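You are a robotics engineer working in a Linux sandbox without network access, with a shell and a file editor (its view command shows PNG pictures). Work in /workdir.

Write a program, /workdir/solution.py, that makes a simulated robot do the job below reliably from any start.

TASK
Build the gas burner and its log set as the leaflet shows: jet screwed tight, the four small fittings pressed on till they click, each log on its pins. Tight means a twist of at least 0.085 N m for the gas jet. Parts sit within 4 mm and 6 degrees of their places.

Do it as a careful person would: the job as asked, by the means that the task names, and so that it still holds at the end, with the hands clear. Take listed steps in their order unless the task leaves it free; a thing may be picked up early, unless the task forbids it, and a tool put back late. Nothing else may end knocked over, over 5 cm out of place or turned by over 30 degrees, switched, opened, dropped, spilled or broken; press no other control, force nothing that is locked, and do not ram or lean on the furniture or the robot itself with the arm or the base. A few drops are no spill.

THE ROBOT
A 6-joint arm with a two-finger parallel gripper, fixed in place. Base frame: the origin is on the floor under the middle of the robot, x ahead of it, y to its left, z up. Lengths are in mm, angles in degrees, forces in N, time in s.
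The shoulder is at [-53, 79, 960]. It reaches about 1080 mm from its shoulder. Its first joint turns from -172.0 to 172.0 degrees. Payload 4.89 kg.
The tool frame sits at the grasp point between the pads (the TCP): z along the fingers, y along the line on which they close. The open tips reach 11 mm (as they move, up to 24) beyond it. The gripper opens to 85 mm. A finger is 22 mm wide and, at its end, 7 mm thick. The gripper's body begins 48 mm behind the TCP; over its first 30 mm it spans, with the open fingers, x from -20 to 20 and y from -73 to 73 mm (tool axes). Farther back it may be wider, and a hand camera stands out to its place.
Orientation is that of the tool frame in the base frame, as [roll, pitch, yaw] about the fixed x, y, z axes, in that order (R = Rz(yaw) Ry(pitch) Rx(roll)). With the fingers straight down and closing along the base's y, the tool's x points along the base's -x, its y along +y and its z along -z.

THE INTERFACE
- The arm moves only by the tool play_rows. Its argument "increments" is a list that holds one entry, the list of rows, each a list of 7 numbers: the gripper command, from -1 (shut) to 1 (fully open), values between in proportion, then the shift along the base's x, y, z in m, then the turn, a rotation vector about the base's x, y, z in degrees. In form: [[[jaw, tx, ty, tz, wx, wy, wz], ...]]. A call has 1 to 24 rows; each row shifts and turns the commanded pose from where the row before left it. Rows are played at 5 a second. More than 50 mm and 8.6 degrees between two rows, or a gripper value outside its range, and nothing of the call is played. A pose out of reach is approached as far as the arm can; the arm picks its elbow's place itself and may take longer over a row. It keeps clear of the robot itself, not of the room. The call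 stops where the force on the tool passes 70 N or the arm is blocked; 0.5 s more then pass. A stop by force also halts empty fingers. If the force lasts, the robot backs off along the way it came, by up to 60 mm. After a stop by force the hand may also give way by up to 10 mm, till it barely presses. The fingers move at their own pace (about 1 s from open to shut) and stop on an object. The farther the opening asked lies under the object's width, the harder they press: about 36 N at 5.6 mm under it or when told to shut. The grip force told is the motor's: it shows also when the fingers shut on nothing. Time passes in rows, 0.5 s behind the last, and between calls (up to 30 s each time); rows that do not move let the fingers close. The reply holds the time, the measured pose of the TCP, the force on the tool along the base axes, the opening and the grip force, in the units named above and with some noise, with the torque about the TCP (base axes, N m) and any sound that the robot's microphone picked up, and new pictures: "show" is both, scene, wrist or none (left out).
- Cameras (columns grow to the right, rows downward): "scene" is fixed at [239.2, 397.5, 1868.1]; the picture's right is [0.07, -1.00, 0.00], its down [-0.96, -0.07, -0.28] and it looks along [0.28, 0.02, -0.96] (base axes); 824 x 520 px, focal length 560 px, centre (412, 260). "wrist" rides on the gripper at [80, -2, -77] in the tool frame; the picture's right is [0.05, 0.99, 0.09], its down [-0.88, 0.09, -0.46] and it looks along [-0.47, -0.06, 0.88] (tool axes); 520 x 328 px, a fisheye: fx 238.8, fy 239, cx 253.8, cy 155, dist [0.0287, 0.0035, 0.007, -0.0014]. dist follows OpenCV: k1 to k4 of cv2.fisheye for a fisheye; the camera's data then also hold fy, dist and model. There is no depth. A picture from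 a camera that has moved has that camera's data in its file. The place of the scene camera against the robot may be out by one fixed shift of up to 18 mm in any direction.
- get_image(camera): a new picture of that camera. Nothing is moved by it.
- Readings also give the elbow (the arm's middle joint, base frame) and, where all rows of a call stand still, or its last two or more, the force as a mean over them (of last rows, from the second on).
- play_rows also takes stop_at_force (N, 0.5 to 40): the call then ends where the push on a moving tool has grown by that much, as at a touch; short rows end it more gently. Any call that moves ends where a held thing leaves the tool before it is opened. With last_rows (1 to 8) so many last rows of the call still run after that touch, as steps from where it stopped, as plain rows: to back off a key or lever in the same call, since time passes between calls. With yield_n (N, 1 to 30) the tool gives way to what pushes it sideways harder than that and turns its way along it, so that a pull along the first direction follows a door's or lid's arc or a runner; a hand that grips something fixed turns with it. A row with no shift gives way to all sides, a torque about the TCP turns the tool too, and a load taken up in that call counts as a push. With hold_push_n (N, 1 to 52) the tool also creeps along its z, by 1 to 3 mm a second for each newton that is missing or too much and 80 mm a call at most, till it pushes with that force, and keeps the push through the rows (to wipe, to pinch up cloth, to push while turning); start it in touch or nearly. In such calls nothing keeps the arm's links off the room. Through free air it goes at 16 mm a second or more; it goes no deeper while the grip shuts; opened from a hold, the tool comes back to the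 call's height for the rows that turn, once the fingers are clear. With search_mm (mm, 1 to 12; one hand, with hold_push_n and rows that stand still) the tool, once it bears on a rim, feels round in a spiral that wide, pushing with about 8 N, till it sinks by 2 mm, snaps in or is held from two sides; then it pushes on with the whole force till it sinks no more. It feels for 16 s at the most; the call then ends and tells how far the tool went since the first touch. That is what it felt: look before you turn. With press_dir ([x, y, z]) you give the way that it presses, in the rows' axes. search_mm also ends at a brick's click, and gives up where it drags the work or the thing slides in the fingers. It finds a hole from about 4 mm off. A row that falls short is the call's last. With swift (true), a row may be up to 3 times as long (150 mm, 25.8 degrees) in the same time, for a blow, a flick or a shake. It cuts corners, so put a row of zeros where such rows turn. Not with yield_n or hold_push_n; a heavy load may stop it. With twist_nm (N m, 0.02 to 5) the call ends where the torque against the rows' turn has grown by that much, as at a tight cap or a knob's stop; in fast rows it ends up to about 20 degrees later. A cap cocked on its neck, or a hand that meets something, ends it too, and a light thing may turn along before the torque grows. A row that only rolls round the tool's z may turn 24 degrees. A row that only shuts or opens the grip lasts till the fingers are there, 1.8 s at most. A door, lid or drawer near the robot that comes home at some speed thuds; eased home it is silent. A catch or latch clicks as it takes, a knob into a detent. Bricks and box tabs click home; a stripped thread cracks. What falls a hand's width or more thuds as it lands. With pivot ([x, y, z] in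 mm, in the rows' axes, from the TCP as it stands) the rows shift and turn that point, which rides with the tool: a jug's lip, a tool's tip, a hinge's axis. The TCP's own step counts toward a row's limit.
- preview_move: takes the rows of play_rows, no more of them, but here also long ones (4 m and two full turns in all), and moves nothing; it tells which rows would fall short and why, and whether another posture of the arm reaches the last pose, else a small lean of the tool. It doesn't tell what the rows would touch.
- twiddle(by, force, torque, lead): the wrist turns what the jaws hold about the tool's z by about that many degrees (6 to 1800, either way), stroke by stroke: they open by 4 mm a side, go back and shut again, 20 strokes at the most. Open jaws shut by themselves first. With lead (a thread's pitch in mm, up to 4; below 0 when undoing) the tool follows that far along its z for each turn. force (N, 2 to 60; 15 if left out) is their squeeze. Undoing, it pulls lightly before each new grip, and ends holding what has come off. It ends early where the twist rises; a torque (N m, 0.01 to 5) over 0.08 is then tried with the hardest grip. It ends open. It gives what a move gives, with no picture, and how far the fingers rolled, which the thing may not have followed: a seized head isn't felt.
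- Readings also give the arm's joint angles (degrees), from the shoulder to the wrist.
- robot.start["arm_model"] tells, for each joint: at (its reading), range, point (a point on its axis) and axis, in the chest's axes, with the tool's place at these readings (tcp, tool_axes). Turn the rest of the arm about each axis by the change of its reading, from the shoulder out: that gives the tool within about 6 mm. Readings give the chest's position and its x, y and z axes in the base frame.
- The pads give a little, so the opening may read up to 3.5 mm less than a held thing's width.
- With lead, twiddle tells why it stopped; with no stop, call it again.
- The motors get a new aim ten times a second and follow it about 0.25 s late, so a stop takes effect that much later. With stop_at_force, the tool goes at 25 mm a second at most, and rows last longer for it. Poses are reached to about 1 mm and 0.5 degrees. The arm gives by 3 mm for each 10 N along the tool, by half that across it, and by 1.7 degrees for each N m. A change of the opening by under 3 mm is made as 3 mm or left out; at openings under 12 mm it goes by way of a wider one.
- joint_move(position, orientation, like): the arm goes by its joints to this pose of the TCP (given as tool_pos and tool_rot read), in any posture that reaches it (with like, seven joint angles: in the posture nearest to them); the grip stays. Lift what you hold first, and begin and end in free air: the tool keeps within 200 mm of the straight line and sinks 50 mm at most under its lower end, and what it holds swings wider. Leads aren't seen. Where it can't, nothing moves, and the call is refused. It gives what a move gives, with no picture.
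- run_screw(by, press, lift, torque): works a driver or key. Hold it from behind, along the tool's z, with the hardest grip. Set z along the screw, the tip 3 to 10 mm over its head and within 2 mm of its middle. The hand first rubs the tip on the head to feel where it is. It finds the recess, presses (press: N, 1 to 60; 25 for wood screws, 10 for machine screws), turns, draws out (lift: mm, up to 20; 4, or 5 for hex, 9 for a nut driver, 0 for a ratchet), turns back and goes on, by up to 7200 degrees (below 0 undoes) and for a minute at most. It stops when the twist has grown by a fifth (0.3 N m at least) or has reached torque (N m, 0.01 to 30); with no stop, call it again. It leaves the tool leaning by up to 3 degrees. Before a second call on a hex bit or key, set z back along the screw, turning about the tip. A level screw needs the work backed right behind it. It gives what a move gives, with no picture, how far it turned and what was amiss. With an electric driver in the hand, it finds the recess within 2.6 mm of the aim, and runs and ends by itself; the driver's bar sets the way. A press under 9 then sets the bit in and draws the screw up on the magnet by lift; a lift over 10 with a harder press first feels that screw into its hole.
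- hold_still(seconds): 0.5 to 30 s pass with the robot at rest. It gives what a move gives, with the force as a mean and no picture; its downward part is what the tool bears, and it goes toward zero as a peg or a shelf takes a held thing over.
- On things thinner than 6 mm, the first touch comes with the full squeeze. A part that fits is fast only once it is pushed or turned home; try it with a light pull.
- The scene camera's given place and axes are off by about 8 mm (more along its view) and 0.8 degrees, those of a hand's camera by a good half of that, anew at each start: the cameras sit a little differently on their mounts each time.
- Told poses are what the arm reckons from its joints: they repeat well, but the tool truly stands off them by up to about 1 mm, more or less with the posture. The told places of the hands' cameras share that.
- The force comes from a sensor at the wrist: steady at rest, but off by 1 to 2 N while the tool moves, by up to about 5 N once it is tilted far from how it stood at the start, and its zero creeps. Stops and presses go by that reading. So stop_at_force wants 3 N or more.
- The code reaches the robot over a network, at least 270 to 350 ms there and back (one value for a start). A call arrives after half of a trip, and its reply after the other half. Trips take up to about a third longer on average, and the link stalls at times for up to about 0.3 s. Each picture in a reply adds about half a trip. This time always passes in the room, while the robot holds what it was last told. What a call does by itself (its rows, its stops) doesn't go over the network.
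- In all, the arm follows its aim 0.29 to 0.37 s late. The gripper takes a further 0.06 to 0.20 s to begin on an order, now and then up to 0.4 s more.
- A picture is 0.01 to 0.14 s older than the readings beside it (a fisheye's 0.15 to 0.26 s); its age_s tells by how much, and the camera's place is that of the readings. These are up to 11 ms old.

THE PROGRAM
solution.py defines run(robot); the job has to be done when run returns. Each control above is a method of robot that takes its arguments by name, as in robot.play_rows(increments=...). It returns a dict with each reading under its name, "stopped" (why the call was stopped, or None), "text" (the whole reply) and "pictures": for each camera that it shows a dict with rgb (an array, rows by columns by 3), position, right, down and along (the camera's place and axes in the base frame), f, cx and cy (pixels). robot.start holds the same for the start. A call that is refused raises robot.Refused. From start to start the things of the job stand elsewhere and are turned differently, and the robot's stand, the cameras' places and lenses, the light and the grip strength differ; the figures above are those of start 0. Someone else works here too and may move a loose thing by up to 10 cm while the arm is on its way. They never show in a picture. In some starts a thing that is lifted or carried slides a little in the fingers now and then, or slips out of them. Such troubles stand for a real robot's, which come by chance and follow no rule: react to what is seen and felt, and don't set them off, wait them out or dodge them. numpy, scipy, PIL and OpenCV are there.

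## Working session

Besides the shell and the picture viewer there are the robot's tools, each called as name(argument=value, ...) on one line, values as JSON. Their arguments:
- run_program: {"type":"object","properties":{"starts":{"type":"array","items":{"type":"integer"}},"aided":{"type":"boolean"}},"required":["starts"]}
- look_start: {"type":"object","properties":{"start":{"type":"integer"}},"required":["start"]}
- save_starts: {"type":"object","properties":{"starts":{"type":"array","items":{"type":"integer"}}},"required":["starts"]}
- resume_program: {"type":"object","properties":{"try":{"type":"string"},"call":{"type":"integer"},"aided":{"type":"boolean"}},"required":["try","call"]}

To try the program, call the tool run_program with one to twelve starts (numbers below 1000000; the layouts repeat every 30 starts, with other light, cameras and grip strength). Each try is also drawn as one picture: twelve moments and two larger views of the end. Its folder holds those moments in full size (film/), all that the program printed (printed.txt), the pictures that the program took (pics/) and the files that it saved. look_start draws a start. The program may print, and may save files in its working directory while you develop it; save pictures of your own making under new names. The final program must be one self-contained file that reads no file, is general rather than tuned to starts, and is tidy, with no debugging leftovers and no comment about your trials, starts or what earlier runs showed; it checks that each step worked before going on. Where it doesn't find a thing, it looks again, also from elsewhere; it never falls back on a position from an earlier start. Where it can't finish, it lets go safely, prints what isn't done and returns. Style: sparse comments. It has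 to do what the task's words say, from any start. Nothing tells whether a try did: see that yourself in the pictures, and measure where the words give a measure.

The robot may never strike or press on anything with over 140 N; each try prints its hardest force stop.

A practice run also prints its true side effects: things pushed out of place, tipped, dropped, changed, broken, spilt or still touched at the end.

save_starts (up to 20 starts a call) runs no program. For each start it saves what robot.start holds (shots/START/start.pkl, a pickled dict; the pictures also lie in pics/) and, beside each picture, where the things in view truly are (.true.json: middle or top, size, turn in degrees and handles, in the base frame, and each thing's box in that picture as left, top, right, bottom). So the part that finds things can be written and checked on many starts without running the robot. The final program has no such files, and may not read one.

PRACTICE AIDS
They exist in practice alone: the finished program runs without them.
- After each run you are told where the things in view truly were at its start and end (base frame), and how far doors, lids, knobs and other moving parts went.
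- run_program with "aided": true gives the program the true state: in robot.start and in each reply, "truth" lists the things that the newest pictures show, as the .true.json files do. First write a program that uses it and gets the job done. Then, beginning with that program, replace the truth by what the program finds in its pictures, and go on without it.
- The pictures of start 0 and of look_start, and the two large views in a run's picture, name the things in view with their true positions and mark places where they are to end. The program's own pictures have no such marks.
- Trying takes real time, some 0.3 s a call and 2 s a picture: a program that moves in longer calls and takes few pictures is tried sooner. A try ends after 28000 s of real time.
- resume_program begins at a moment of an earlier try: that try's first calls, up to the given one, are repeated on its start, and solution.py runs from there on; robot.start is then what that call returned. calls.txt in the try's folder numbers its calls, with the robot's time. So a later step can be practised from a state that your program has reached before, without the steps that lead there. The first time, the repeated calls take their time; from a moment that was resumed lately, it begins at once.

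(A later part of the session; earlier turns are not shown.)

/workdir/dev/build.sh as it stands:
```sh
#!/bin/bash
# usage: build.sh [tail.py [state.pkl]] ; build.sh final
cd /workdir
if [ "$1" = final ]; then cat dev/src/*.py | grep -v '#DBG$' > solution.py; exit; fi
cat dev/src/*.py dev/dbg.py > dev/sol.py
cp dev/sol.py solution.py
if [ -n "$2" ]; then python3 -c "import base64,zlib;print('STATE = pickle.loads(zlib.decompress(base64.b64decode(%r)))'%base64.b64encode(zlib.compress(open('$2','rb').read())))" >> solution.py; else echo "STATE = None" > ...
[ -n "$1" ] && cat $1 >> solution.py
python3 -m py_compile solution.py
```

```bash
cd /workdir; cat dev/src/03_vision.py; cat dev/src/09_job.py; dev/build.sh; ls dev
```

```text
# ---------------------------------------------------------------- pictures and outline fitting

class View:
    """A picture, its camera, and the hand as it stood when it was taken."""

    def __init__(self, picture, tool=None, width=85):
        self.rgb = picture['rgb']
        U, _, Vt = np.linalg.svd(np.array([picture['right'], picture['down'], picture['along']]).T)
        self.told = self.T = pose(picture['position'], U @ Vt)
        self.f = np.array([picture['f'], picture.get('fy', picture['f'])])
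        self.c = np.array([picture['cx'], picture['cy']])
        self.k = picture['dist'] if picture.get('model') == 'fisheye' else None
        self.tool = tool
        self.hand = [] if tool is None else [(hand_shape(round(width)), tool)]
        r, g, b = cv2.split(self.rgb.astype(np.float32))
        self.channels = cv2.GaussianBlur(np.dstack([(r + g + b) / 3, 1.2 * (r - g), (r + g) / 2 - b]),
                                         (0, 0), 0.5)
        r, g, b = cv2.split(np.log(cv2.GaussianBlur(self.rgb.astype(np.float32), (0, 0), 0.7) + 12))
        self.shades = np.dstack([(r + g + b) / 3, r - g, g - b])
        self.chances, self.covers = {}, {}

    def again(self, mount):
        """The same picture, with a better value for the camera's error."""
        self.T, self.covers = self.told @ mount, {}
        return self

    def bulge(self, angle):
        a = angle * angle
        return 1 + a * (self.k[0] + a * (self.k[1] + a * (self.k[2] + a * self.k[3])))

    def pixels(self, local):
        if self.k is None:
            return local[..., :2] / np.maximum(local[..., 2:], 1e-3) * self.f + self.c
        r = np.hypot(local[..., 0], local[..., 1]) + 1e-9
        angle = np.minimum(np.arctan2(r, local[..., 2]), 1.5)
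        return local[..., :2] * (angle * self.bulge(angle) / r)[..., None] * self.f + self.c

    def project(self, points):
        return self.pixels(apply(inverse(self.T), points))

    def rays(self, uv):
        m = (np.asarray(uv, float) - self.c) / self.f
        if self.k is None:
            return unit(np.concatenate([m, np.ones_like(m[..., :1])], -1)) @ self.T[:3, :3].T
        r = angle = norm(m, axis=-1, keepdims=True) + 1e-9
        for _ in range(6):
            angle = r / self.bulge(angle)
        return np.concatenate([m * np.sin(angle) / r, np.cos(angle)], -1) @ self.T[:3, :3].T

    def inside(self, uv, margin=5):
        rows, cols = self.rgb.shape[:2]
        ok = (uv >= margin).all(-1) & (uv[..., 0] < cols - 1 - margin) & (uv[..., 1] < rows - 1 - margin)
        if self.k is not None:
            ok &= norm(uv - (cols / 2, rows / 2), axis=-1) < 0.52 * cols
        return ok

    def mask(self, scene=()):
        """One where neither the hand nor the scene is in the picture, at half size."""
        if not self.covers:
            rows, cols = self.rgb.shape[:2]
            uv = np.dstack(np.meshgrid(np.arange(0, cols, 2), np.arange(0, rows, 2)))
            self.covers = {'frame': self.inside(uv, 3), 'rays': self.rays(uv).reshape(-1, 3) @ self.T[:3, :3]}
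        free = self.covers['frame'].copy()
        for shape, T in (*self.hand, *scene):
            key = shape, T.tobytes()
            if key not in self.covers:
                self.covers[key] = cast([(shape, inverse(self.T) @ T)], np.zeros(3), self.covers['rays']) < 0
            free &= self.covers[key].reshape(free.shape)
        return np.float32(free)

    def shades_at(self, points):
        uv = self.project(points)
        return sample(self.shades, uv[None])[0][sample(self.mask(), uv[None] / 2)[0] > 0.99]


def sample(image, uv, mode=cv2.INTER_LINEAR):
    uv = np.asarray(uv, np.float32)
    return cv2.remap(image, uv[..., 0], uv[..., 1], mode, borderMode=cv2.BORDER_REPLICATE)


def passes(rays, centre, radius):
    along = rays @ centre
    return (centre @ centre - along ** 2 < radius ** 2) & (along > -radius)


def cast(scene, origin, rays):
    """Index of the first solid that each ray meets, or -1."""
    nearest, first, k = np.full(len(rays), np.inf), np.full(len(rays), -1), 0
    for shape, T in scene:
        o = (origin - T[:3, 3]) @ T[:3, :3]
        near = np.nonzero(passes(rays, apply(T, shape.middle) - origin, shape.radius))[0]
        d = rays[near] @ T[:3, :3]
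        for solid in shape.solids:
            close = passes(d, solid.middle - o, solid.radius) if len(near) else near
            if close.any():
                i, slope = near[close], d[close] @ solid.planes[:, :3].T
                t = -(solid.planes[:, :3] @ o + solid.planes[:, 3]) / np.where(slope == 0, 1e-9, slope)
                enter = np.where(slope < 0, t, -np.inf).max(1)
                leave = np.where(slope >= 0, t, np.inf).min(1)
                hit = (enter < leave) & (enter > 0) & (enter < nearest[i])
                nearest[i[hit]], first[i[hit]] = enter[hit], k
            k += 1
    return first


def outline(view, shape, T, others=()):
    """Visible outline of a shape: points in its own frame, their pixels, outward normals and solids."""
    eye = apply(inverse(T), view.T[:3, 3])
    rows = [np.zeros((0, 7))]
    for k, solid in enumerate(shape.solids):
        if solid.radius * view.f[0] < 1.9 * norm(solid.middle - eye):
            continue
        d = unit(solid.points - eye)
        ahead = unit(d.mean(0))
        if (d @ ahead).min() < 0.05:
            continue
        side = unit(np.cross(ahead, (0.3, 0.5, 0.81)))
        flat = np.c_[d @ side, d @ np.cross(ahead, side)] / (d @ ahead)[:, None]
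        i = cv2.convexHull(np.float32(flat * 1000), returnPoints=False)[:, 0]
        j = np.roll(i, -1)
        length = norm(d[i] - d[j], axis=1) * view.f[0] + 1e-9
        ends = np.r_[0, np.cumsum(length)]
        step = 1.5 if ends[-1] < 300 else 4.0
        at = np.arange(step / 2, ends[-1], step)
        e = np.searchsorted(ends, at, side='right') - 1
        a, b = solid.points[i[e]], solid.points[j[e]]
        t = (at - ends[e]) / length[e]
        wa, wb = (1 - t) * norm(b - eye, axis=1), t * norm(a - eye, axis=1)
        out = unit(np.cross(a - eye, b - eye))
        out *= -np.sign(out @ ahead)[:, None]
        rows.append(np.c_[a + (b - a) * (wb / (wa + wb))[:, None], out, np.full(len(e), k)])
    rows = np.vstack(rows)
    points, out, origin = apply(T, rows[:, :3]), rows[:, 3:6] @ T[:3, :3].T, view.T[:3, 3]
    uv, rays = view.project(points), unit(points - origin)
    scene = [(shape, T), *others, *view.hand]
    tones = np.array([s.tone for part, _ in scene for s in part.solids] + ['table'])
    inner = cast(scene, origin, unit(rays - out * 0.5 / view.f[0]))
    outer = cast(scene, origin, unit(rays + out / view.f[0]))
    ok = view.inside(uv) & (inner == rows[:, 6]) & (tones[inner] != tones[outer]) & (tones[outer] != 'hand')
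    normals = unit(view.project(points + 0.1 * out) - uv)
    return rows[ok, :3], uv[ok], normals[ok], [shape.solids[k] for k in inner[ok]]


def find_edges(view, uv, normals, hole, reach):
    """Offset along each normal of the likeliest edge, and its contrast."""
    steps = np.arange(-reach - 1.5, reach + 1.6, 0.5)
    profile = sample(view.channels, uv[:, None] + normals[:, None] * steps[:, None], cv2.INTER_CUBIC)
    change = profile[:, 3:] - profile[:, :-3]
    contrast = norm(change, axis=2)
    contrast[hole] = np.maximum(change[hole, :, 0], 0) * 60 / (profile[hole, :, 0].max(1, keepdims=True) + 10)
    at = (steps[3:] + steps[:-3]) / 2
    mid = contrast[:, 1:-1]
    worth = mid * (mid >= contrast[:, :-2]) * (mid > contrast[:, 2:]) * np.exp(-0.6 * (at[1:-1] / reach) ** 2)
    row, j = np.arange(len(uv)), worth.argmax(1) + 1
    a, b, c = contrast[row, j - 1], contrast[row, j], contrast[row, j + 1]
    found = worth.max(1) > 0
    offset = at[j] + 0.25 * (a - c) / np.minimum(a - 2 * b + c, -1e-6)
    return np.where(found, offset, reach), np.where(found, b, 0)


def fit_outline(place, spread, shape, views, others=(), reaches=(5, 3, 2, 1.5)):
    """Adjusts parameters x until the shape's outline lies on the edges in the pictures.

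    place(x, view) gives the camera's and the shape's pose; spread tells how far x may stray from zero.
    Returns x and the share of the outline that lies on an edge.
    """
    spread = np.array(spread, float)
    x, agree = np.zeros(len(spread)), 0.0
    for reach in reaches:
        marks = []
        for view in views:
            view.T, T = place(x, view)
            points, uv, normals, solids = outline(view, shape, T, others)
            if len(points):
                offset, contrast = find_edges(view, uv, normals, np.array([s.tone == 'hole' for s in solids]), reach)
                marks.append((view, points, uv + normals * offset[:, None], normals,
                              np.clip((contrast - 4) / 25, 0, 1), [s.trust for s in solids]))
        if not marks:
            return x, 0.0

        def misses(y):
            out = []
            for view, points, target, normals, *_ in marks:
                camera, T = place(y, view)
                out.append(((view.pixels(apply(inverse(camera) @ T, points)) - target) * normals).sum(1))
            return np.concatenate(out)

        weight, trust = [np.concatenate([m[k] for m in marks]) for k in (4, 5)]
        miss = misses(x)
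        slope = np.array([misses(x + 0.01 * e) - miss for e in np.eye(len(x))]).T / 0.01
        step = np.zeros(len(x))
        for scale in np.geomspace(reach / 2, max(0.35, reach / 6), 8):
            w = weight * trust ** min(1, 2 / reach) / (1 + ((miss + slope @ step) / scale) ** 2)
            step = -np.linalg.solve(slope.T @ (slope * w[:, None]) + np.diag(spread ** -2),
                                    slope.T @ (w * miss) + x / spread ** 2)
        x = x + step
        agree = np.average((abs(miss + slope @ step) * trust ** 0.4 < 0.8) & (weight > 0.15), weights=trust)
    return x, agree


def fit_pose(shape, T, views, spread, others=(), axes=np.eye(3), reaches=(5, 3, 2, 1.5), about=None, starts=()):
    """Refines a pose, also from other starts; spread limits its shifts and turns along the given axes."""
    frame = pose(apply(T, shape.middle) if about is None else about, axes)
    best = T, -1.0
    for start in (np.zeros(6), *starts):
        local = twist(start) @ inverse(frame) @ T
        x, agree = fit_outline(lambda y, view: (view.T, frame @ twist(y) @ local),
                               spread, shape, views, others, reaches)
        if agree > best[1] + 0.05:
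            best = frame @ twist(x) @ local, agree
    return best


def calibrate(pan, views, mount, others=(), reaches=(9, 7, 5, 4, 3, 2, 1.5, 1.5)):
    """Finds the pan's pose together with the error of the hand camera's told place."""
    def place(x, view):
        return view.told @ mount @ twist(x[4:]), pan @ pose(x[:3], rz(x[3]))

    x, agree = fit_outline(place, [20, 20, 20, 5, 4, 4, 7, 0.6, 0.6, 0.6],
                           SHAPES['burner pan'], views, others, reaches)
    return pan @ pose(x[:3], rz(x[3])), mount @ twist(x[4:]), agree


# ---------------------------------------------------------------- the job

# The fingers' opening, and the height on a fitting at which their tips bear when they press it on.
PRESS = {'pilot hood': (0, 36), 'spark electrode': (5, 28.6), 'flame sensor': (0, 44), 'igniter button': (0, 21.2)}
# Offsets along and across the pads at which a part is tried; before each zero it is aligned anew.
PROBES = (0, 0), (0, 0), (2, 0), (-2, 0), (0, 0), (0, 1.8), (0, -1.8), (4, 0), (-4, 0)


class Job(Hands):
    done, tight = 0, False

    def take(self, place):
        """Gets a part into the hand in a way that suits its place; returns the seat to make for."""
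        if not any(t.name == place.name for t in self.loose()) \
                and not any(self.discover(place.name, self.overview(*arc), SURE / 2) for arc in ARCS):
            raise Trouble(f'the {place.name} is not to be seen')
        thing = min((t for t in self.loose() if t.name == place.name),
                    key=lambda t: (not t.fell, norm(t.middle() - self.pan.middle())))
        for _ in range(8):
            self.locate(thing)
            found = plan(self.room(), thing, self.seats(place), self.ways(thing), HANDY[thing.name in SMALL] + 2)
            if found: note('plan', thing.name, found.cost, posture(found.grasp.T).round(), posture(found.seat @ inverse(thing.T) @ found.grasp.T).round())  #DBG
            if found and self.grip(thing, found.grasp):
                return found.seat
            if not found and not self.fetch(thing):
                break
        raise Trouble(f'the {thing.name} could not be taken')

    def ease(self, place):
        """Lowers the held part, giving way to the pins' chamfers; tells whether it went on."""
        arm, still = self.arm, [np.zeros(6)] * 2
        arm.play(still)
        force, torque = arm.force, arm.torque
        if not arm.slide(-(self.height(place) + 4.5) * UP, 1.5, 4):
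            return False
        for _ in range(16):
            push, wrench = arm.force - force, (arm.torque - torque)[2]
            note('ease', self.height(place), push, arm.torque - torque)  #DBG
            if self.height(place) < (5 if place.name == 'gas jet' else 2):
                break
            aside = np.round(unit(push[:2])) * (norm(push[:2]) > max(1.2, 0.35 * push[2]))
            veer = 0.5 * np.sign(wrench) * (place.yaw is not None and abs(wrench) > 0.1)
            step = np.r_[aside, -1.5 * (push[2] < 5), 0, 0, veer]
            if not step.any():
                break
            arm.play([step] + still)
        arm.slide(max(0, (arm.force - force)[2] / 2.5 - 0.5) * UP, 3)
        return (1 if place.name == 'gas jet' else -3) < self.height(place) < max(5.5, place.entry - 7)

    def lower(self, place):
        """Feels the held part onto its pins."""
        arm = self.arm
        across = unit(arm.T[:3, 1] * (1, 1, 0))
        for a, b in PROBES:
            if not (a or b):
                self.align(place, 3)
            miss = a * np.cross(across, UP) + b * across
            note('try', a, b)  #DBG
            arm.trim(shifted(self.nearest_seat(place), miss + (place.entry + 3) * UP) @ inverse(self.held))
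            if self.ease(place):
                return
            arm.slide((place.entry + 3 - self.height(place)) * UP, 3)
        raise Trouble(f'the {place.name} does not go onto its place')

    def screw(self, thing):
        """Runs the jet down its thread, then turns on till the wrist feels it stand fast."""
        arm, flats = self.arm, apply(thing.T, (0, 0, 5 + tip_reach(18)))
        arm.jaws(30)
        above = pose(flats + 30 * UP, hand_axes(bearing(arm.T[:3, 0])))
        self.go(above)
        arm.trim(above)
        arm.slide(flats - arm.T[:3, 3], 4, 5)
        for _ in range(4):
            if arm.read(self.robot.twiddle(by=1500, force=15, torque=0.12, lead=1)):
                slack = arm.torque[2]
                arm.jaws(0)
                for _ in range(25 * (arm.width > 15)):
                    arm.play([(0, 0, 0, 0, 0, -1), np.zeros(6), np.zeros(6)])
                    note('twist', arm.torque[2] - slack)  #DBG
                    if arm.torque[2] - slack > 0.2:
                        print(f'gas jet: tightened with {arm.torque[2] - slack:.2f} N m')
                        self.tight = True
                        break
            arm.jaws(30)
            if self.tight:
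                break
            arm.slide(flats - 2 * UP - arm.T[:3, 3], 4, 5)
        arm.line(backed(arm.T, 40), 10)

    def clicked(self):
        return self.arm.heard.rfind('snap') > self.arm.heard.rfind('pop')

    def press(self, thing):
        """Presses a fitting down with the fingertips till it clicks."""
        arm, (opening, height) = self.arm, PRESS[thing.name]
        top = apply(thing.T, (0, 0, height))
        arm.jaws(opening)
        side, room = bearing(arm.T[:3, 0]), self.room(thing)
        poses = [pose(top + tip_reach(opening) * UP, hand_axes(side + a)) for a in range(-180, 180, 15)]
        T = min(poses, key=lambda T: tightness(room, [T], opening) + angle_between(T[:3, 0], heading(side)) / 90)
        self.go(shifted(T, 25 * UP))
        arm.trim(shifted(T, 15 * UP))
        arm.slide(-19 * UP, 2, 5)
        note('touched', arm.T[:3, 3] - T[:3, 3], arm.force)  #DBG
        for _ in range(10):
            if self.clicked() or arm.force[2] > 52 or arm.T[2, 3] < T[2, 3] - 6:
                break
            arm.play([(0, 0, -1.5, 0, 0, 0)] * 2 + [np.zeros(6)])
            note('pressing', arm.T[:3, 3] - T[:3, 3], arm.force)  #DBG
        for _ in range(5):
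            if arm.force[2] > 6:
                arm.play([(0, 0, (arm.force[2] - 3) / 3, 0, 0, 0), np.zeros(6)])
        arm.jaws(16)
        arm.slide(25 * UP, 6)

    def mount(self, place):
        """Takes the part, puts it on its place and lets go."""
        arm = self.arm
        seat = self.take(place)
        thing, arm.heard = self.load, ''
        self.go(shifted(seat, (place.entry + 28) * UP) @ inverse(self.held))
        self.align(place, 28)
        arm.trim(shifted(self.nearest_seat(place), (place.entry + 3) * UP) @ inverse(self.held))
        snapshot(self)  #DBG
        self.lower(place)
        seat = self.nearest_seat(place)
        self.release()
        thing.T = seat
        self.mounted.append(thing)

    def in_place(self, thing):
        """Tells whether a slanting look from some side shows the part where it belongs."""
        side = bearing(self.arm.T[:3, 0])
        for veer in (0, 60, 120, 200, 280):
            view = self.view_of(thing.middle(), 175 + 0.5 * thing.shape.radius, side + veer, -10)
            self.register(view)
            keep(self, f'check{self.things.index(thing)}')  #DBG
            turns = [(0, 0, 0, 0, 0, a) for a in (15, 30, 45) if thing.name == 'gas jet']
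            T, agree = fit_pose(thing.shape, thing.T, [view], (1, 1, 1, 1, 1, 1), self.scenery(thing), starts=turns)
            miss = apply(T, thing.shape.middle) - thing.middle()
            note('check', thing.name, miss, turn_vector(thing.T[:3, :3].T @ T[:3, :3]), agree, off(thing))  #DBG
            draw(view, [(thing.shape, T)], 'check')  #DBG
            if agree > self.rigour * (0.45 if thing.name in ('grate bar', 'ash log') else 0.6) and norm(miss) < 3.5:
                return True
        return False

    def build(self, place):
        """Does one step of the leaflet, anew if it goes wrong."""
        for attempt in range(6):
            self.rigour = min(1.0, 1.1 - 0.1 * attempt)
            try:
                if attempt:
                    self.recover()
                if len(self.mounted) == self.done:
                    self.mount(place)
                thing = self.mounted[-1]
                if place.name in PRESS:
                    self.press(thing)
                elif not self.tight:
                    self.screw(thing)
                if not self.in_place(thing):
                    self.mounted.pop().fell = True
                    raise Trouble('it is not on its place')
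                if not self.tight or place.name in PRESS and not self.clicked():
                    raise Trouble('it is not fast yet')
                self.done += 1
                snapshot(self)  #DBG
                return
            except (Trouble, ValueError, self.robot.Refused) as trouble:
                print(f'{place.name}: {trouble}')
                note('TROUBLE', place.name, trouble)  #DBG
        raise Trouble(f'the {place.name} could not be mounted')

    def stand_clear(self):
        """Sets down what is still in the hand and lifts the hand away."""
        arm = self.arm
        if self.load:
            with suppress(Trouble):
                self.recover()
        arm.holding = 0
        if self.load:
            arm.slide((self.table.height - arm.T[2, 3]) * UP, 4, 5)
            self.release()
        arm.line(raised(arm.T, max(0, SHOULDER[2] + 60 - arm.T[2, 3])))


def run(robot):
    robot = Spy(robot)  #DBG
    job = Job(robot)
    try:
        job.survey()
        snapshot(job)  #DBG
        for place in PLACES:
            job.build(place)
        print('The burner and its log set are built.')
    except Exception as trouble:
        print(f'Stopped: {trouble}. Not done:', ', '.join(place.name for place in PLACES[job.done:]))
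    job.stand_clear()
    judge(job)  #DBG
    snapshot(job)  #DBG
a.out
all0.pkl
all1.pkl
b.out
bak
build.sh
cache
calls.py
col.pkl
crop.py
data.py
dbg.py
dv.py
e1.py
e2.py
e3.py
e4.py
e5.py
e6.py
e7.py
e8.py
e9.py
ecommon.py
ed.py
ex1.py
ex2.py
ex3.py
ex4.py
ex5.py
ex6.py
ex7.py
ex8.py
ex9.py
face0.pkl
face1.pkl
final_074.py
final_086.py
fit.py
geo.py
hp.py
kv.py
lib0.py
m0.png
m1.png
m2.png
m3.png
m34.png
m4.png
m_bar.py
m_big.py
m_pan.py
m_pan2.py
m_small.py
meas2.pkl
meas3_0.pkl
meas3_1.pkl
mj.py
mont.py
offl.py
pan0.pkl
pc.py
reach.py
rm.py
slips.py
sol.py
src
st.pkl
sum.sh
sum2.py
t.out
t.png
t.py
t1.py
t2.py
t_a.py
t_all.py
t_all2.py
t_b.py
t_bar.py
t_bark.py
t_btn.py
t_c1.py
t_c2.py
t_ch.py
t_chk.py
t_chk2.py
t_col.py
t_col2.py
t_face.py
t_find.py
t_flip.py
t_flip2.py
t_fold.py
t_h.py
t_h0.py
t_h1.py
t_h2.py
t_h3.py
t_h4.py
t_h5.py
t_h6.py
t_jump.py
t_leaf.py
t_lf2.py
t_lf3.py
t_meas.py
t_meas2.py
t_meas3.py
t_ms.py
t_ms2.py
t_pan.py
t_pic.py
t_plan.py
t_reg.py
t_rk.py
t_sv.py
t_w2.py
t_worth.py
t_wrong.py
tail.py
tail2.py
tail3.py
tail4.py
tail5.py
tail6.py
tr.py
v.png
v1.png
view.py
```

run_program(starts=[560], aided=true)

```text
start 560: the program ran to its end; ended at 1883 s after 729 calls; force stops 0; side effects: none; picture: runs/089_start560/film.png
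truly, at the start (base frame, mm): burner bar middle [351.0, 685.0, 761.0], turned 48.0 degrees; grate bar middle [646.0, 249.0, 784.0], turned 54.0 degrees; grate bar middle [293.0, 875.0, 784.0], turned -16.0 degrees; oak log middle [306.0, 732.0, 770.0], turned 44.0 degrees; ash log middle [763.0, 376.0, 770.0], turned 49.0 degrees; birch log middle [787.0, 152.0, 757.0], turned -7.0 degrees; charred log middle [968.0, 304.0, 757.0], turned -160.0 degrees; birch log middle [720.0, 592.0, 757.0], turned 132.0 degrees; gas jet middle [888.0, 408.0, 755.0], turned -10.0 degrees; pilot hood middle [387.0, 460.0, 754.0], turned -98.0 degrees; spark electrode middle [830.0, 279.0, 754.0], turned -45.0 degrees; flame sensor middle [993.0, 482.0, 753.0], turned 115.0 degrees; igniter button middle [661.0, 338.0, 756.0], turned 137.0 degrees; burner pan middle [522.0, 545.0, 770.0], turned -45.0 degrees
truly, at the end (base frame, mm): burner bar middle [532.0, 559.0, 791.0], turned -46.0 degrees; grate bar middle [477.0, 614.0, 800.0], turned 135.0 degrees; grate bar middle [590.0, 500.0, 800.0], turned -45.0 degrees; oak log middle [565.0, 589.0, 842.0], turned -45.0 degrees; ash log middle [501.0, 525.0, 842.0], turned -45.0 degrees; birch log middle [478.0, 613.0, 863.0], turned 70.0 degrees; charred log middle [968.0, 304.0, 757.0], turned -160.0 degrees; birch log middle [720.0, 592.0, 757.0], turned 132.0 degrees; pilot hood middle [400.0, 545.0, 784.0], turned 151.0 degrees; spark electrode middle [432.0, 513.0, 786.0], turned -45.0 degrees; flame sensor middle [463.0, 481.0, 788.0], turned -3.0 degrees; igniter button middle [537.0, 406.0, 776.0], turned 76.0 degrees
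gas jet: tightened with 0.25 N m
birch log: the birch log is not to be seen
birch log: the birch log is not to be seen
birch log: no free place to look from
birch log: no free place to look from
birch log: no free place to look from
birch log: no free place to look from
Stopped: the birch log could not be mounted. Not done: birch log, charred log
```

```bash
cd /workdir; cat dev/dbg.py
```

```text
# ---------------------------------------------------------------- development only
import pickle, base64, time, zlib
np.set_printoptions(precision=2, suppress=True, linewidth=200)
DBG = dict(truth={}, calls=0, t=0, n=0, log=[], t0=time.process_time())


def note(*a):
    print(f"[{DBG['calls']} {DBG['t']:.0f}s cpu{time.process_time() - DBG['t0']:.0f}]", *[f'{x:.2f}' if isinstance(x, (float, np.floating)) else x for x in a], file=open('notes.txt', 'a') if 'robot' in DBG else None, flush=True)


def off(thing):
    ts = DBG['truth'].get(thing.name)
    if not ts:
        return str(thing.middle().round(1))
    t = min(ts, key=lambda t: norm(thing.middle() - t['centre']))
    return f"off {(thing.middle() - t['centre']).round(1)} yaw {t['yaw']} tilt {t['tilt']}"


class Spy:
    def __init__(self, robot):
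        self._r, self.Refused, self.start = robot, robot.Refused, robot.start
        self._eat(robot.start)
        DBG['robot'] = 1

    def _eat(self, r):
        fresh = {}
        for t in r.get('truth', []):
            if 'centre' in t:
                fresh.setdefault(t['name'], []).append(t)
        for n, ts in fresh.items():
            old = [o for o in DBG['truth'].get(n, []) if n in ('birch log', 'grate bar') and all(norm(np.array(o['centre']) - t['centre']) > 20 for t in ts)]
            DBG['truth'][n] = ts + old[:1]
        DBG['t'] = r.get('time_s', DBG['t'])

    def __getattr__(self, name):
        def call(**k):
            r = getattr(self._r, name)(**k)
            DBG['calls'] += 1
            self._eat(r)
            if r.get('pictures', {}).get('wrist'): DBG['picture'] = r['pictures']['wrist']
            extra = {x: r[x] for x in r if not x.startswith('stopped in') and x not in ('stopped', 'text', 'time_s', 'tool_pos', 'tool_rot', 'ft_force', 'ft_torque', 'width', 'gripper_force', 'joint angles', 'elbow', 'pictures', 'truth', 'chest position', 'chest axes', 'mean force', "joints allow a turn about the tool's z of")}
            if name != 'get_image' and (r.get('stopped') or extra or name != 'play_rows'):
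                note('   >', name, (r.get('stopped') or '')[:150].replace('the force on the tool changed by as much as was asked; the commanded pose now lies on the row', 'TOUCH').split("'s line")[0], extra, r['ft_force'], r['width'])
            DBG['log'].append((DBG['calls'], name, k, {x: r[x] for x in r if x != 'pictures'}))
            return r
        return call


def draw(view, items, name, fx=2, crop=None):
    im = cv2.resize(view.rgb[:, :, ::-1], None, fx=fx, fy=fx, interpolation=cv2.INTER_CUBIC)
    for k, (shape, T) in enumerate(items):
        _, uv, _, _ = outline(view, shape, T, [i for j, i in enumerate(items) if j != k])
        for u in (uv + 0.5) * fx - 0.5:
            cv2.circle(im, (int(round(u[0] * 4)), int(round(u[1] * 4))), 2, ((0, 0, 255), (0, 255, 0), (255, 0, 255))[min(k, 2)], -1, cv2.LINE_AA, 2)
    cv2.imwrite(f"d{DBG['calls']:04d}_{name.replace(' ', '_')}.jpg", im, [cv2.IMWRITE_JPEG_QUALITY, 92])


def keep(job, tag):
    if 'picture' not in DBG: return
    pickle.dump(dict(state(job), picture=DBG['picture']), open(f"k{DBG['calls']:04d}_{tag}.pkl", 'wb'))


def snapshot(job, tag=''):
    pickle.dump(state(job), open(f"s{DBG['calls']:04d}.pkl", 'wb'))
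    pickle.dump(DBG['log'], open('log.pkl', 'wb'))
    note('snapshot', tag)


def state(job):
    ix = lambda t: None if t is None else job.things.index(t)
    return dict(things=[(t.name, t.T) for t in job.things], extra=[(t.fell, t.bark) for t in job.things], mounted=[ix(t) for t in job.mounted], load=ix(job.load), held=job.held,
             mount=job.arm.mount, opening=job.arm.opening, camera=job.arm.camera, table=job.table.__dict__, palette=job.palette.__dict__, calls=DBG['calls'],
             truth=DBG['truth'], tool=job.arm.T, width=job.arm.width, scene={k: v for k, v in job.robot.start['pictures']['scene'].items() if k != 'rgb'})


def ortho(T):
    if T is None: return None
    U, _, V = np.linalg.svd(T[:3, :3])
    return pose(T[:3, 3], U @ V)


def restore(job, s):
    job.things = [Thing(n, ortho(T)) for n, T in s['things']]
    for t, e in zip(job.things, s.get('extra', [])): t.fell, t.bark = e
    job.pan, job.mounted = job.things[0], [job.things[i] for i in s['mounted']]
    job.load, job.held = None if s['load'] is None else job.things[s['load']], ortho(s['held'])
    job.arm.mount, job.arm.opening, job.arm.camera = s['mount'], s['opening'], s['camera']
    job.table, job.palette = Table.__new__(Table), Palette.__new__(Palette)
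    job.table.__dict__, job.palette.__dict__ = s['table'], s['palette']
    job.robot.start.setdefault('pictures', {})['scene'] = dict(s['scene'], rgb=np.zeros((8, 8, 3), np.uint8))
    DBG['calls'], DBG['truth'] = DBG['calls'] + s['calls'] + s.get('skew', 0), s['truth']


def judge(job):
    if not DBG['truth']: return
    job.arm.look()
    tr = DBG['truth']; p = tr['burner pan'][0]
    P = pose(np.array(p['centre']) - 25 * UP, rz(p['yaw'])); bad = []; worst = 0
    for pl in PLACES:
        want = apply(P @ pose(pl[1:4], rz(pl.yaw or 0)), SHAPES[pl.name].middle)
        t = min(tr[pl.name], key=lambda t: norm(want - t['centre']))
        d = norm(want - t['centre']); a = 0 if pl.yaw is None else abs(wrap(t['yaw'] + 90 * (pl.name == 'grate bar') - p['yaw'] - pl.yaw, 360 if pl.name == 'burner bar' else 180))
        worst = max(worst, d)
        if d > 2.5 or a > 3 or t['tilt'] > 3: bad.append((pl.name, round(d, 1), a, t['tilt']))
    note('TROUBLE' if bad else 'JUDGE', bad or 'ok', worst)
```

```bash
cd /workdir; head -30 runs/089_start560/notes.txt | cut -c1-200; echo ...; grep -n "spot birch\|TROUBLE" runs/089_start560/notes.txt | cut -c1-200; ls runs/089_start560 | tr '\n' ' '
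```

```text
[28 62s cpu5] pan [521.46 544.75 745.96] 0.86 mount [ 1.27 -0.02  6.48] [-0.08  0.28  0.13]
[28 62s cpu8] oak log 0.65 off [-0.5 -0.3  0.6] yaw 44.0 tilt 0
[28 62s cpu9] ash log 0.43 off [-0.4 -0.7  0.6] yaw 49.0 tilt 0
[28 62s cpu12] burner bar 0.88 off [-0.3 -0.5 -0.4] yaw 48.0 tilt 0
[28 62s cpu13] grate bar 0.77 off [ 0.3 -0.5  0.7] yaw -16.0 tilt 0
[28 62s cpu14] grate bar 0.65 off [-0.1 -0.1  0.7] yaw 54.0 tilt 0
[28 62s cpu15] birch log 1.06 off [1.1 0.2 1.1] yaw -7.0 tilt 0
[28 62s cpu16] birch log 1.02 off [-0.6 -0.5  1.1] yaw 132.0 tilt 0
[28 62s cpu17] charred log 0.99 off [0.4 0.7 1.1] yaw -160.0 tilt 0
[28 62s cpu17] igniter button 0.92 off [-0.1 -0.3  0.6] yaw 137.0 tilt 0
[28 62s cpu18] flame sensor 0.90 off [ 0.1  0.4 -0.3] yaw 115.0 tilt 101
[28 62s cpu20] pilot hood 1.08 off [0.  0.2 0.5] yaw -98.0 tilt 89
[28 62s cpu21] spark electrode 0.88 off [-0.1 -0.3  0.3] yaw -45.0 tilt 90
[28 62s cpu22] gas jet 1.08 off [0.3 0.2 0.5] yaw -10.0 tilt 0
[28 62s cpu23] wooden rest 0.13 off [-2.2  1.8  1. ] yaw -45.0 tilt 0
[28 62s cpu23] snapshot 
[30 86s cpu23] spot gas jet 1.33 off [-0.2  0.1  0.5] yaw -10.0 tilt 0
[30 86s cpu30] fetch gas jet 8 1.85 [  22.  788.  774.    7.  103. -120.] [156.46 769.75 745.96]
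[33 98s cpu30] last look 0.97 [-0.08 -0.13 -0.  ] off [-0.2 -0.   0.5] yaw -10.0 tilt 0
[38 107s cpu30] gripped 17.90 [ 0.8 -0.3  0.4] [-0.06  0.11  0.32]
[39 108s cpu30] lifted 17.90 [ 0.3  0.4 -0.5] [-0.06  0.07 -0.04]
[42 119s cpu30] measure 4 [-0.19  0.09 -0.16] [-0.04 -0.23  0.03] 1.00 off [ 0.1 -0.2  1. ] yaw 180.0 tilt 0
[45 125s cpu30]    > play_rows stopped in row 6: TOUCH {} [-0.5, 0.6, 1.1] 17.90
[45 125s cpu30] put 0.03 [-0.5  0.6  1.1]
[49 131s cpu30] spot gas jet 1.29 off [ 0.2 -0.3  0.5] yaw 180.0 tilt 0
[49 131s cpu36] plan gas jet 0.07 [ 73. 664. 772.   0.  90. 103.] [ 49. 640. 795.  -0.  90.   4.]
[52 141s cpu36] last look 0.97 [0.04 0.03 0.  ] off [ 0.2 -0.2  0.5] yaw 180.0 tilt 0
[54 146s cpu36] gripped 17.90 [ 0.3 -0.4  0.6] [ 0.28  0.34 -0.16]
[55 148s cpu36] lifted 17.90 [ 0.2  0.4 -0.5] [-0.04  0.02 -0.01]
[57 153s cpu37] register [0.07 0.32 0.17] [0.   0.01 0.07] 0.72
...
292:[447 1046s cpu86] spot birch log 0.48 off [-0.3 -0.4  1.1] yaw 132.0 tilt 0
293:[454 1063s cpu89] spot birch log 0.28 off [150.8 104.9   1.1] yaw 132.0 tilt 0
294:[469 1099s cpu91] spot birch log 0.34 off [1.  0.1 1.1] yaw -7.0 tilt 0
295:[483 1128s cpu93] spot birch log 0.32 off [0.8 0.3 1.1] yaw -7.0 tilt 0
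296:[497 1158s cpu95] spot birch log 0.36 off [0.4 0.1 1.1] yaw -7.0 tilt 0
297:[499 1165s cpu95] spot birch log 0.42 off [ 0.2 -0.   1.1] yaw -7.0 tilt 0
316:[521 1210s cpu96] spot birch log 0 None
317:[528 1227s cpu99] spot birch log 0.07 off [  33.6 -519.8    1.1] yaw 132.0 tilt 0
318:[543 1259s cpu101] spot birch log 0.07 off [-139.6 -194.6 -104.9] yaw 70.0 tilt 0
319:[557 1288s cpu103] spot birch log 0.04 off [-459.9  309.8 -104.9] yaw 70.0 tilt 0
320:[571 1318s cpu105] spot birch log 0.09 off [ 440.9 -325.2    1.1] yaw 132.0 tilt 0
321:[571 1318s cpu105] TROUBLE birch log the birch log is not to be seen
322:[582 1348s cpu112] spot birch log 0.02 off [ -14.3 -470.5   11.8] yaw 132.0 tilt 0
323:[590 1379s cpu132] spot birch log 0.11 off [  19.7 -505.4    2.2] yaw 132.0 tilt 0
324:[604 1428s cpu155] spot birch log 0.54 off [-191.5  545.2  -55.5] yaw 70.0 tilt 0
325:[611 1464s cpu162] spot birch log 0.11 off [-198.7  607.6  -92.6] yaw 70.0 tilt 0
326:[617 1479s cpu178] spot birch log 0.12 off [-196.4  630.9 -103.1] yaw 70.0 tilt 0
327:[632 1525s cpu196] spot birch log 0.72 off [-192.6  532.   -48.6] yaw 70.0 tilt 0
328:[641 1565s cpu203] spot birch log 0.06 off [-273.5  518.5  -48.3] yaw 70.0 tilt 0
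329:[647 1582s cpu219] spot birch log 0.14 off [-223.9  597.4 -103.1] yaw 70.0 tilt 0
330:[662 1629s cpu239] spot birch log 0.54 off [-193.6  567.6  -66.9] yaw 70.0 tilt 0
331:[670 1668s cpu253] spot birch log 0.13 off [-232.4  587.  -103. ] yaw 70.0 tilt 0
332:[676 1689s cpu271] spot birch log 0.27 off [-202.   625.6 -103.2] yaw 70.0 tilt 0
333:[690 1736s cpu293] spot birch log 0.58 off [-190.2  551.7  -55.6] yaw 70.0 tilt 0
334:[698 1777s cpu301] spot birch log 0.05 off [-251.5  576.3 -107. ] yaw 70.0 tilt 0
335:[704 1794s cpu323] spot birch log 0.10 off [-204.8  620.4 -103.1] yaw 70.0 tilt 0
336:[719 1846s cpu343] spot birch log 0.49 off [-196.   572.9  -71.5] yaw 70.0 tilt 0
337:[719 1846s cpu343] TROUBLE birch log the birch log is not to be seen
338:[721 1870s cpu343] TROUBLE birch log no free place to look from
339:[723 1873s cpu344] TROUBLE birch log no free place to look from
340:[725 1877s cpu344] TROUBLE birch log no free place to look from
341:[727 1881s cpu344] TROUBLE birch log no free place to look from
342:[729 1882s cpu344] TROUBLE [('birch log', np.float64(157.5), 50.0, 0), ('charred log', np.float64(514.0), 25.0, 0)] 513.99
calls.txt d0030_spot.jpg d0033_last.jpg d0049_spot.jpg d0052_last.jpg d0057_align.jpg d0059_align.jpg d0085_check.jpg d0093_spot.jpg d0096_last.jpg d0115_spot.jpg d0119_last.jpg d0126_align.jpg d0128_align.jpg d0130_align.jpg d0140_check.jpg d0142_spot.jpg d0146_last.jpg d0154_align.jpg d0157_align.jpg d0159_align.jpg d0180_check.jpg d0182_spot.jpg d0185_last.jpg d0194_align.jpg d0198_align.jpg d0203_align.jpg d0220_check.jpg d0222_spot.jpg d0230_spot.jpg d0239_spot.jpg d0246_spot.jpg d0248_spot.jpg d0251_last.jpg d0265_spot.jpg d0268_last.jpg d0280_align.jpg d0282_align.jpg d0287_align.jpg d0307_check.jpg d0309_spot.jpg d0313_last.jpg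 d0321_align.jpg d0324_align.jpg d0327_align.jpg d0352_check.jpg d0354_spot.jpg d0357_last.jpg d0364_align.jpg d0366_align.jpg d0373_check.jpg d0375_check.jpg d0377_spot.jpg d0380_last.jpg d0385_align.jpg d0388_align.jpg d0396_check.jpg d0398_spot.jpg d0401_last.jpg d0407_align.jpg d0411_align.jpg d0421_check.jpg d0423_spot.jpg d0426_last.jpg d0432_align.jpg d0434_align.jpg d0437_align.jpg d0445_check.jpg d0447_spot.jpg d0454_spot.jpg d0469_spot.jpg d0483_spot.jpg d0497_spot.jpg d0499_spot.jpg d0502_last.jpg d0507_align.jpg d0510_align.jpg d0519_check.jpg d0521_spot.jpg d0528_spot.jpg d0543_spot.jpg d0557_spot.jpg d0571_spot.jpg d0582_spot.jpg d0590_spot.jpg d0604_spot.jpg d0611_spot.jpg d0617_spot.jpg d0632_spot.jpg d0641_spot.jpg d0647_spot.jpg d0662_spot.jpg d0670_spot.jpg d0676_spot.jpg d0690_spot.jpg d0698_spot.jpg d0704_spot.jpg d0719_spot.jpg film film.png k0030_spot14.pkl k0042_measure.pkl k0049_spot14.pkl k0057_measure.pkl k0059_measure.pkl k0085_check14.pkl k0093_spot4.pkl k0102_measure.pkl k0115_spot4.pkl k0126_measure.pkl k0128_measure.pkl k0130_measure.pkl k0140_check4.pkl k0142_spot12.pkl k0154_measure.pkl k0157_measure.pkl k0159_measure.pkl k0180_check12.pkl k0182_spot13.pkl k0194_measure.pkl k0198_measure.pkl k0203_measure.pkl k0220_check13.pkl k0222_spot11.pkl k0230_spot11.pkl k0239_spot11.pkl k0246_spot11.pkl k0248_spot11.pkl k0256_measure.pkl k0265_spot11.pkl k0280_measure.pkl k0282_measure.pkl k0287_measure.pkl k0307_check11.pkl k0309_spot10.pkl k0321_measure.pkl k0324_measure.pkl k0327_measure.pkl k0352_check10.pkl k0354_spot6.pkl k0364_measure.pkl k0366_measure.pkl k0373_check6.pkl k0375_check6.pkl k0377_spot5.pkl k0385_measure.pkl k0388_measure.pkl k0396_check5.pkl k0398_spot3.pkl k0407_measure.pkl k0411_measure.pkl k0421_check3.pkl k0423_spot2.pkl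 k0432_measure.pkl k0434_measure.pkl k0437_measure.pkl k0445_check2.pkl k0447_spot8.pkl k0454_spot8.pkl k0469_spot8.pkl k0483_spot8.pkl k0497_spot8.pkl k0499_spot8.pkl k0507_measure.pkl k0510_measure.pkl k0519_check8.pkl k0521_spot7.pkl k0528_spot7.pkl k0543_spot7.pkl k0557_spot7.pkl k0571_spot7.pkl k0582_spot7.pkl k0590_spot7.pkl k0604_spot7.pkl k0611_spot7.pkl k0617_spot7.pkl k0632_spot7.pkl k0641_spot7.pkl k0647_spot7.pkl k0662_spot7.pkl k0670_spot7.pkl k0676_spot7.pkl k0690_spot7.pkl k0698_spot7.pkl k0704_spot7.pkl k0719_spot7.pkl log.pkl notes.txt pics printed.txt s0028.pkl s0058.pkl s0085.pkl s0129.pkl s0140.pkl s0158.pkl s0180.pkl s0202.pkl s0220.pkl s0286.pkl s0307.pkl s0326.pkl s0352.pkl s0365.pkl s0375.pkl s0387.pkl s0396.pkl s0410.pkl s0421.pkl s0436.pkl s0445.pkl s0509.pkl s0519.pkl s0729.pkl solution.py 
```

```bash
cd /workdir; grep -n " spot " runs/089_start560/notes.txt | cut -c1-120 | head -30; ls runs/089_start560/pics | grep png | tr '\n' ' '; cat dev/mont.py
```

```text
17:[30 86s cpu23] spot gas jet 1.33 off [-0.2  0.1  0.5] yaw -10.0 tilt 0
25:[49 131s cpu30] spot gas jet 1.29 off [ 0.2 -0.3  0.5] yaw 180.0 tilt 0
54:[93 304s cpu39] spot burner bar 0.86 off [ 0.  -0.2 -0.2] yaw 48.0 tilt 0
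61:[115 357s cpu41] spot burner bar 1.02 off [0.6 0.1 0.2] yaw 30.0 tilt 1
82:[142 411s cpu43] spot pilot hood 1.28 off [-0.4  0.5  0.5] yaw -98.0 tilt 89
111:[182 498s cpu50] spot spark electrode 1.10 off [-0.6 -0.3  0.3] yaw -45.0 tilt 90
137:[222 579s cpu55] spot flame sensor 1.12 off [-0.2  0.1 -0.3] yaw 115.0 tilt 101
140:[230 605s cpu60] spot flame sensor 1.17 off [-0.1  0.5  0.7] yaw -155.0 tilt 100
143:[239 633s cpu65] spot flame sensor 0.43 off [ -5.5 -12.8  16. ] yaw -30.0 tilt 100
144:[246 651s cpu66] spot flame sensor 1.30 off [0.4 0.1 0.7] yaw -30.0 tilt 100
145:[248 656s cpu66] spot flame sensor 1.19 off [ 0.5 -0.3  0.7] yaw -30.0 tilt 100
153:[265 691s cpu72] spot flame sensor 1.22 off [0.  0.2 0.7] yaw 0.0 tilt 100
182:[309 775s cpu77] spot igniter button 1.19 off [-0.   0.1  0.6] yaw 137.0 tilt 0
215:[354 855s cpu78] spot grate bar 0.77 off [-0.3  0.1  0.7] yaw 54.0 tilt 0
235:[377 903s cpu80] spot grate bar 0.86 off [ 0.  -0.7  0.7] yaw -16.0 tilt 0
253:[398 946s cpu82] spot ash log 0.57 off [-0.8 -0.5  0.6] yaw 49.0 tilt 0
271:[423 997s cpu84] spot oak log 0.76 off [-0.   0.2  0.6] yaw 44.0 tilt 0
292:[447 1046s cpu86] spot birch log 0.48 off [-0.3 -0.4  1.1] yaw 132.0 tilt 0
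293:[454 1063s cpu89] spot birch log 0.28 off [150.8 104.9   1.1] yaw 132.0 tilt 0
294:[469 1099s cpu91] spot birch log 0.34 off [1.  0.1 1.1] yaw -7.0 tilt 0
295:[483 1128s cpu93] spot birch log 0.32 off [0.8 0.3 1.1] yaw -7.0 tilt 0
296:[497 1158s cpu95] spot birch log 0.36 off [0.4 0.1 1.1] yaw -7.0 tilt 0
297:[499 1165s cpu95] spot birch log 0.42 off [ 0.2 -0.   1.1] yaw -7.0 tilt 0
316:[521 1210s cpu96] spot birch log 0 None
317:[528 1227s cpu99] spot birch log 0.07 off [  33.6 -519.8    1.1] yaw 132.0 tilt 0
318:[543 1259s cpu101] spot birch log 0.07 off [-139.6 -194.6 -104.9] yaw 70.0 tilt 0
319:[557 1288s cpu103] spot birch log 0.04 off [-459.9  309.8 -104.9] yaw 70.0 tilt 0
320:[571 1318s cpu105] spot birch log 0.09 off [ 440.9 -325.2    1.1] yaw 132.0 tilt 0
322:[582 1348s cpu112] spot birch log 0.02 off [ -14.3 -470.5   11.8] yaw 132.0 tilt 0
323:[590 1379s cpu132] spot birch log 0.11 off [  19.7 -505.4    2.2] yaw 132.0 tilt 0
000_scene.png 000_wrist.png 004_wrist.png 006_wrist.png 009_wrist.png 012_wrist.png 014_wrist.png 017_wrist.png 019_wrist.png 023_wrist.png 026_wrist.png 029_wrist.png 031_wrist.png 034_wrist.png 037_wrist.png 040_wrist.png 044_wrist.png 056_wrist.png 065_wrist.png 069_wrist.png 075_wrist.png 078_wrist.png 108_wrist.png 110_wrist.png 114_wrist.png 117_wrist.png 121_wrist.png 127_wrist.png 135_wrist.png 139_wrist.png 142_wrist.png 147_wrist.png 154_wrist.png 157_wrist.png 159_wrist.png 169_wrist.png 172_wrist.png 176_wrist.png 185_wrist.png 188_wrist.png 190_wrist.png 213_wrist.png 215_wrist.png 219_wrist.png 228_wrist.png 232_wrist.png 238_wrist.png 256_wrist.png 258_wrist.png 267_wrist.png 277_wrist.png 279_wrist.png 281_wrist.png 284_wrist.png 286_wrist.png 290_wrist.png 295_wrist.png 304_wrist.png 308_wrist.png 320_wrist.png 322_wrist.png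 327_wrist.png 348_wrist.png 350_wrist.png 355_wrist.png 363_wrist.png 366_wrist.png 369_wrist.png 395_wrist.png 397_wrist.png 400_wrist.png 408_wrist.png 410_wrist.png 417_wrist.png 419_wrist.png 421_wrist.png 424_wrist.png 430_wrist.png 433_wrist.png 441_wrist.png 443_wrist.png 446_wrist.png 453_wrist.png 457_wrist.png 467_wrist.png 469_wrist.png 472_wrist.png 478_wrist.png 481_wrist.png 484_wrist.png 492_wrist.png 494_wrist.png 496_wrist.png 498_wrist.png 501_wrist.png 505_wrist.png 507_wrist.png 509_wrist.png 511_wrist.png 513_wrist.png 515_wrist.png 517_wrist.png 519_wrist.png 521_wrist.png 523_wrist.png 525_wrist.png 527_wrist.png 529_wrist.png 531_wrist.png 534_wrist.png 536_wrist.png 538_wrist.png 540_wrist.png 542_wrist.png 544_wrist.png 546_wrist.png 548_wrist.png 551_wrist.png 556_wrist.png 559_wrist.png 569_wrist.png 571_wrist.png 573_wrist.png 575_wrist.png 578_wrist.png 581_wrist.png 583_wrist.png 585_wrist.png 587_wrist.png 589_wrist.png 591_wrist.png 593_wrist.png 596_wrist.png 598_wrist.png 600_wrist.png 602_wrist.png 604_wrist.png 606_wrist.png 608_wrist.png 610_wrist.png 612_wrist.png 614_wrist.png 616_wrist.png 618_wrist.png 620_wrist.png 622_wrist.png 628_wrist.png 631_wrist.png 634_wrist.png 636_wrist.png 639_wrist.png 642_wrist.png 645_wrist.png 647_wrist.png 649_wrist.png 651_wrist.png 653_wrist.png 655_wrist.png 657_wrist.png 659_wrist.png 662_wrist.png 664_wrist.png 666_wrist.png 668_wrist.png 671_wrist.png 674_wrist.png 676_wrist.png 678_wrist.png 680_wrist.png 682_wrist.png 684_wrist.png 686_wrist.png 690_wrist.png 694_wrist.png 696_wrist.png 698_wrist.png 700_wrist.png 702_wrist.png 705_wrist.png 707_wrist.png 709_wrist.png 711_wrist.png 713_wrist.png 715_wrist.png 717_wrist.png 721_wrist.png 724_wrist.png 726_wrist.png 728_wrist.png 730_wrist.png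 732_wrist.png 734_wrist.png 736_wrist.png 738_wrist.png 740_wrist.png 742_wrist.png 744_wrist.png 746_wrist.png 750_wrist.png 753_wrist.png 755_wrist.png 757_wrist.png 759_wrist.png 761_wrist.png 764_wrist.png 766_wrist.png 768_wrist.png 770_wrist.png 772_wrist.png 774_wrist.png 776_wrist.png 787_wrist.png import pickle,cv2,numpy as np,json,os
for g in range(5):
    ims=[]
    for i in range(g*6,g*6+6):
        s=pickle.load(open(f'shots/{i}/start.pkl','rb'))
        im=s['pictures']['scene']['rgb'][:,:,::-1].copy()
        im=cv2.resize(im,(824,520))
        cv2.putText(im,str(i),(10,30),0,1,(0,0,255),2)
        ims.append(im)
    cv2.imwrite(f'dev/m{g}.png',np.vstack([np.hstack(ims[k:k+2]) for k in (0,2,4)]))
for i in range(30):
    s=pickle.load(open(f'shots/{i}/start.pkl','rb'))
    p=s['pictures']['scene'];w=s['pictures']['wrist']
    f=f'shots/{i}/pics/000_scene.true.json'
    pan=[t for t in json.load(open(f))['things'] if t['name']=='burner pan'] if os.path.exists(f) else None
    print(i,s['tool_pos'],s['tool_rot'],p['position'],p['along'],p['f'],p['rgb'].shape,w['rgb'].shape,w['f'],pan and (pan[0]['centre'],pan[0]['yaw']), s['arm_model']['point'][0], s['chest position'])
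```

```bash
cd /workdir; python3 - <<'P'
import cv2,numpy as np,glob
fs=sorted(glob.glob('runs/089_start560/pics/*_wrist.png'))
sel=[fs[i] for i in (3,4,5)]+[f'runs/089_start560/pics/{n}_wrist.png' for n in (469,492,494,496,498,513,515,517,548)]
ims=[]
for f in sel:
    im=cv2.imread(f); cv2.putText(im,f[-13:-10],(5,20),0,0.7,(0,0,255),2); ims.append(im)
cv2.imwrite('dev/v.png',np.vstack([np.hstack(ims[k:k+3]) for k in range(0,12,3)]))
P
```

```text
(no output)
```

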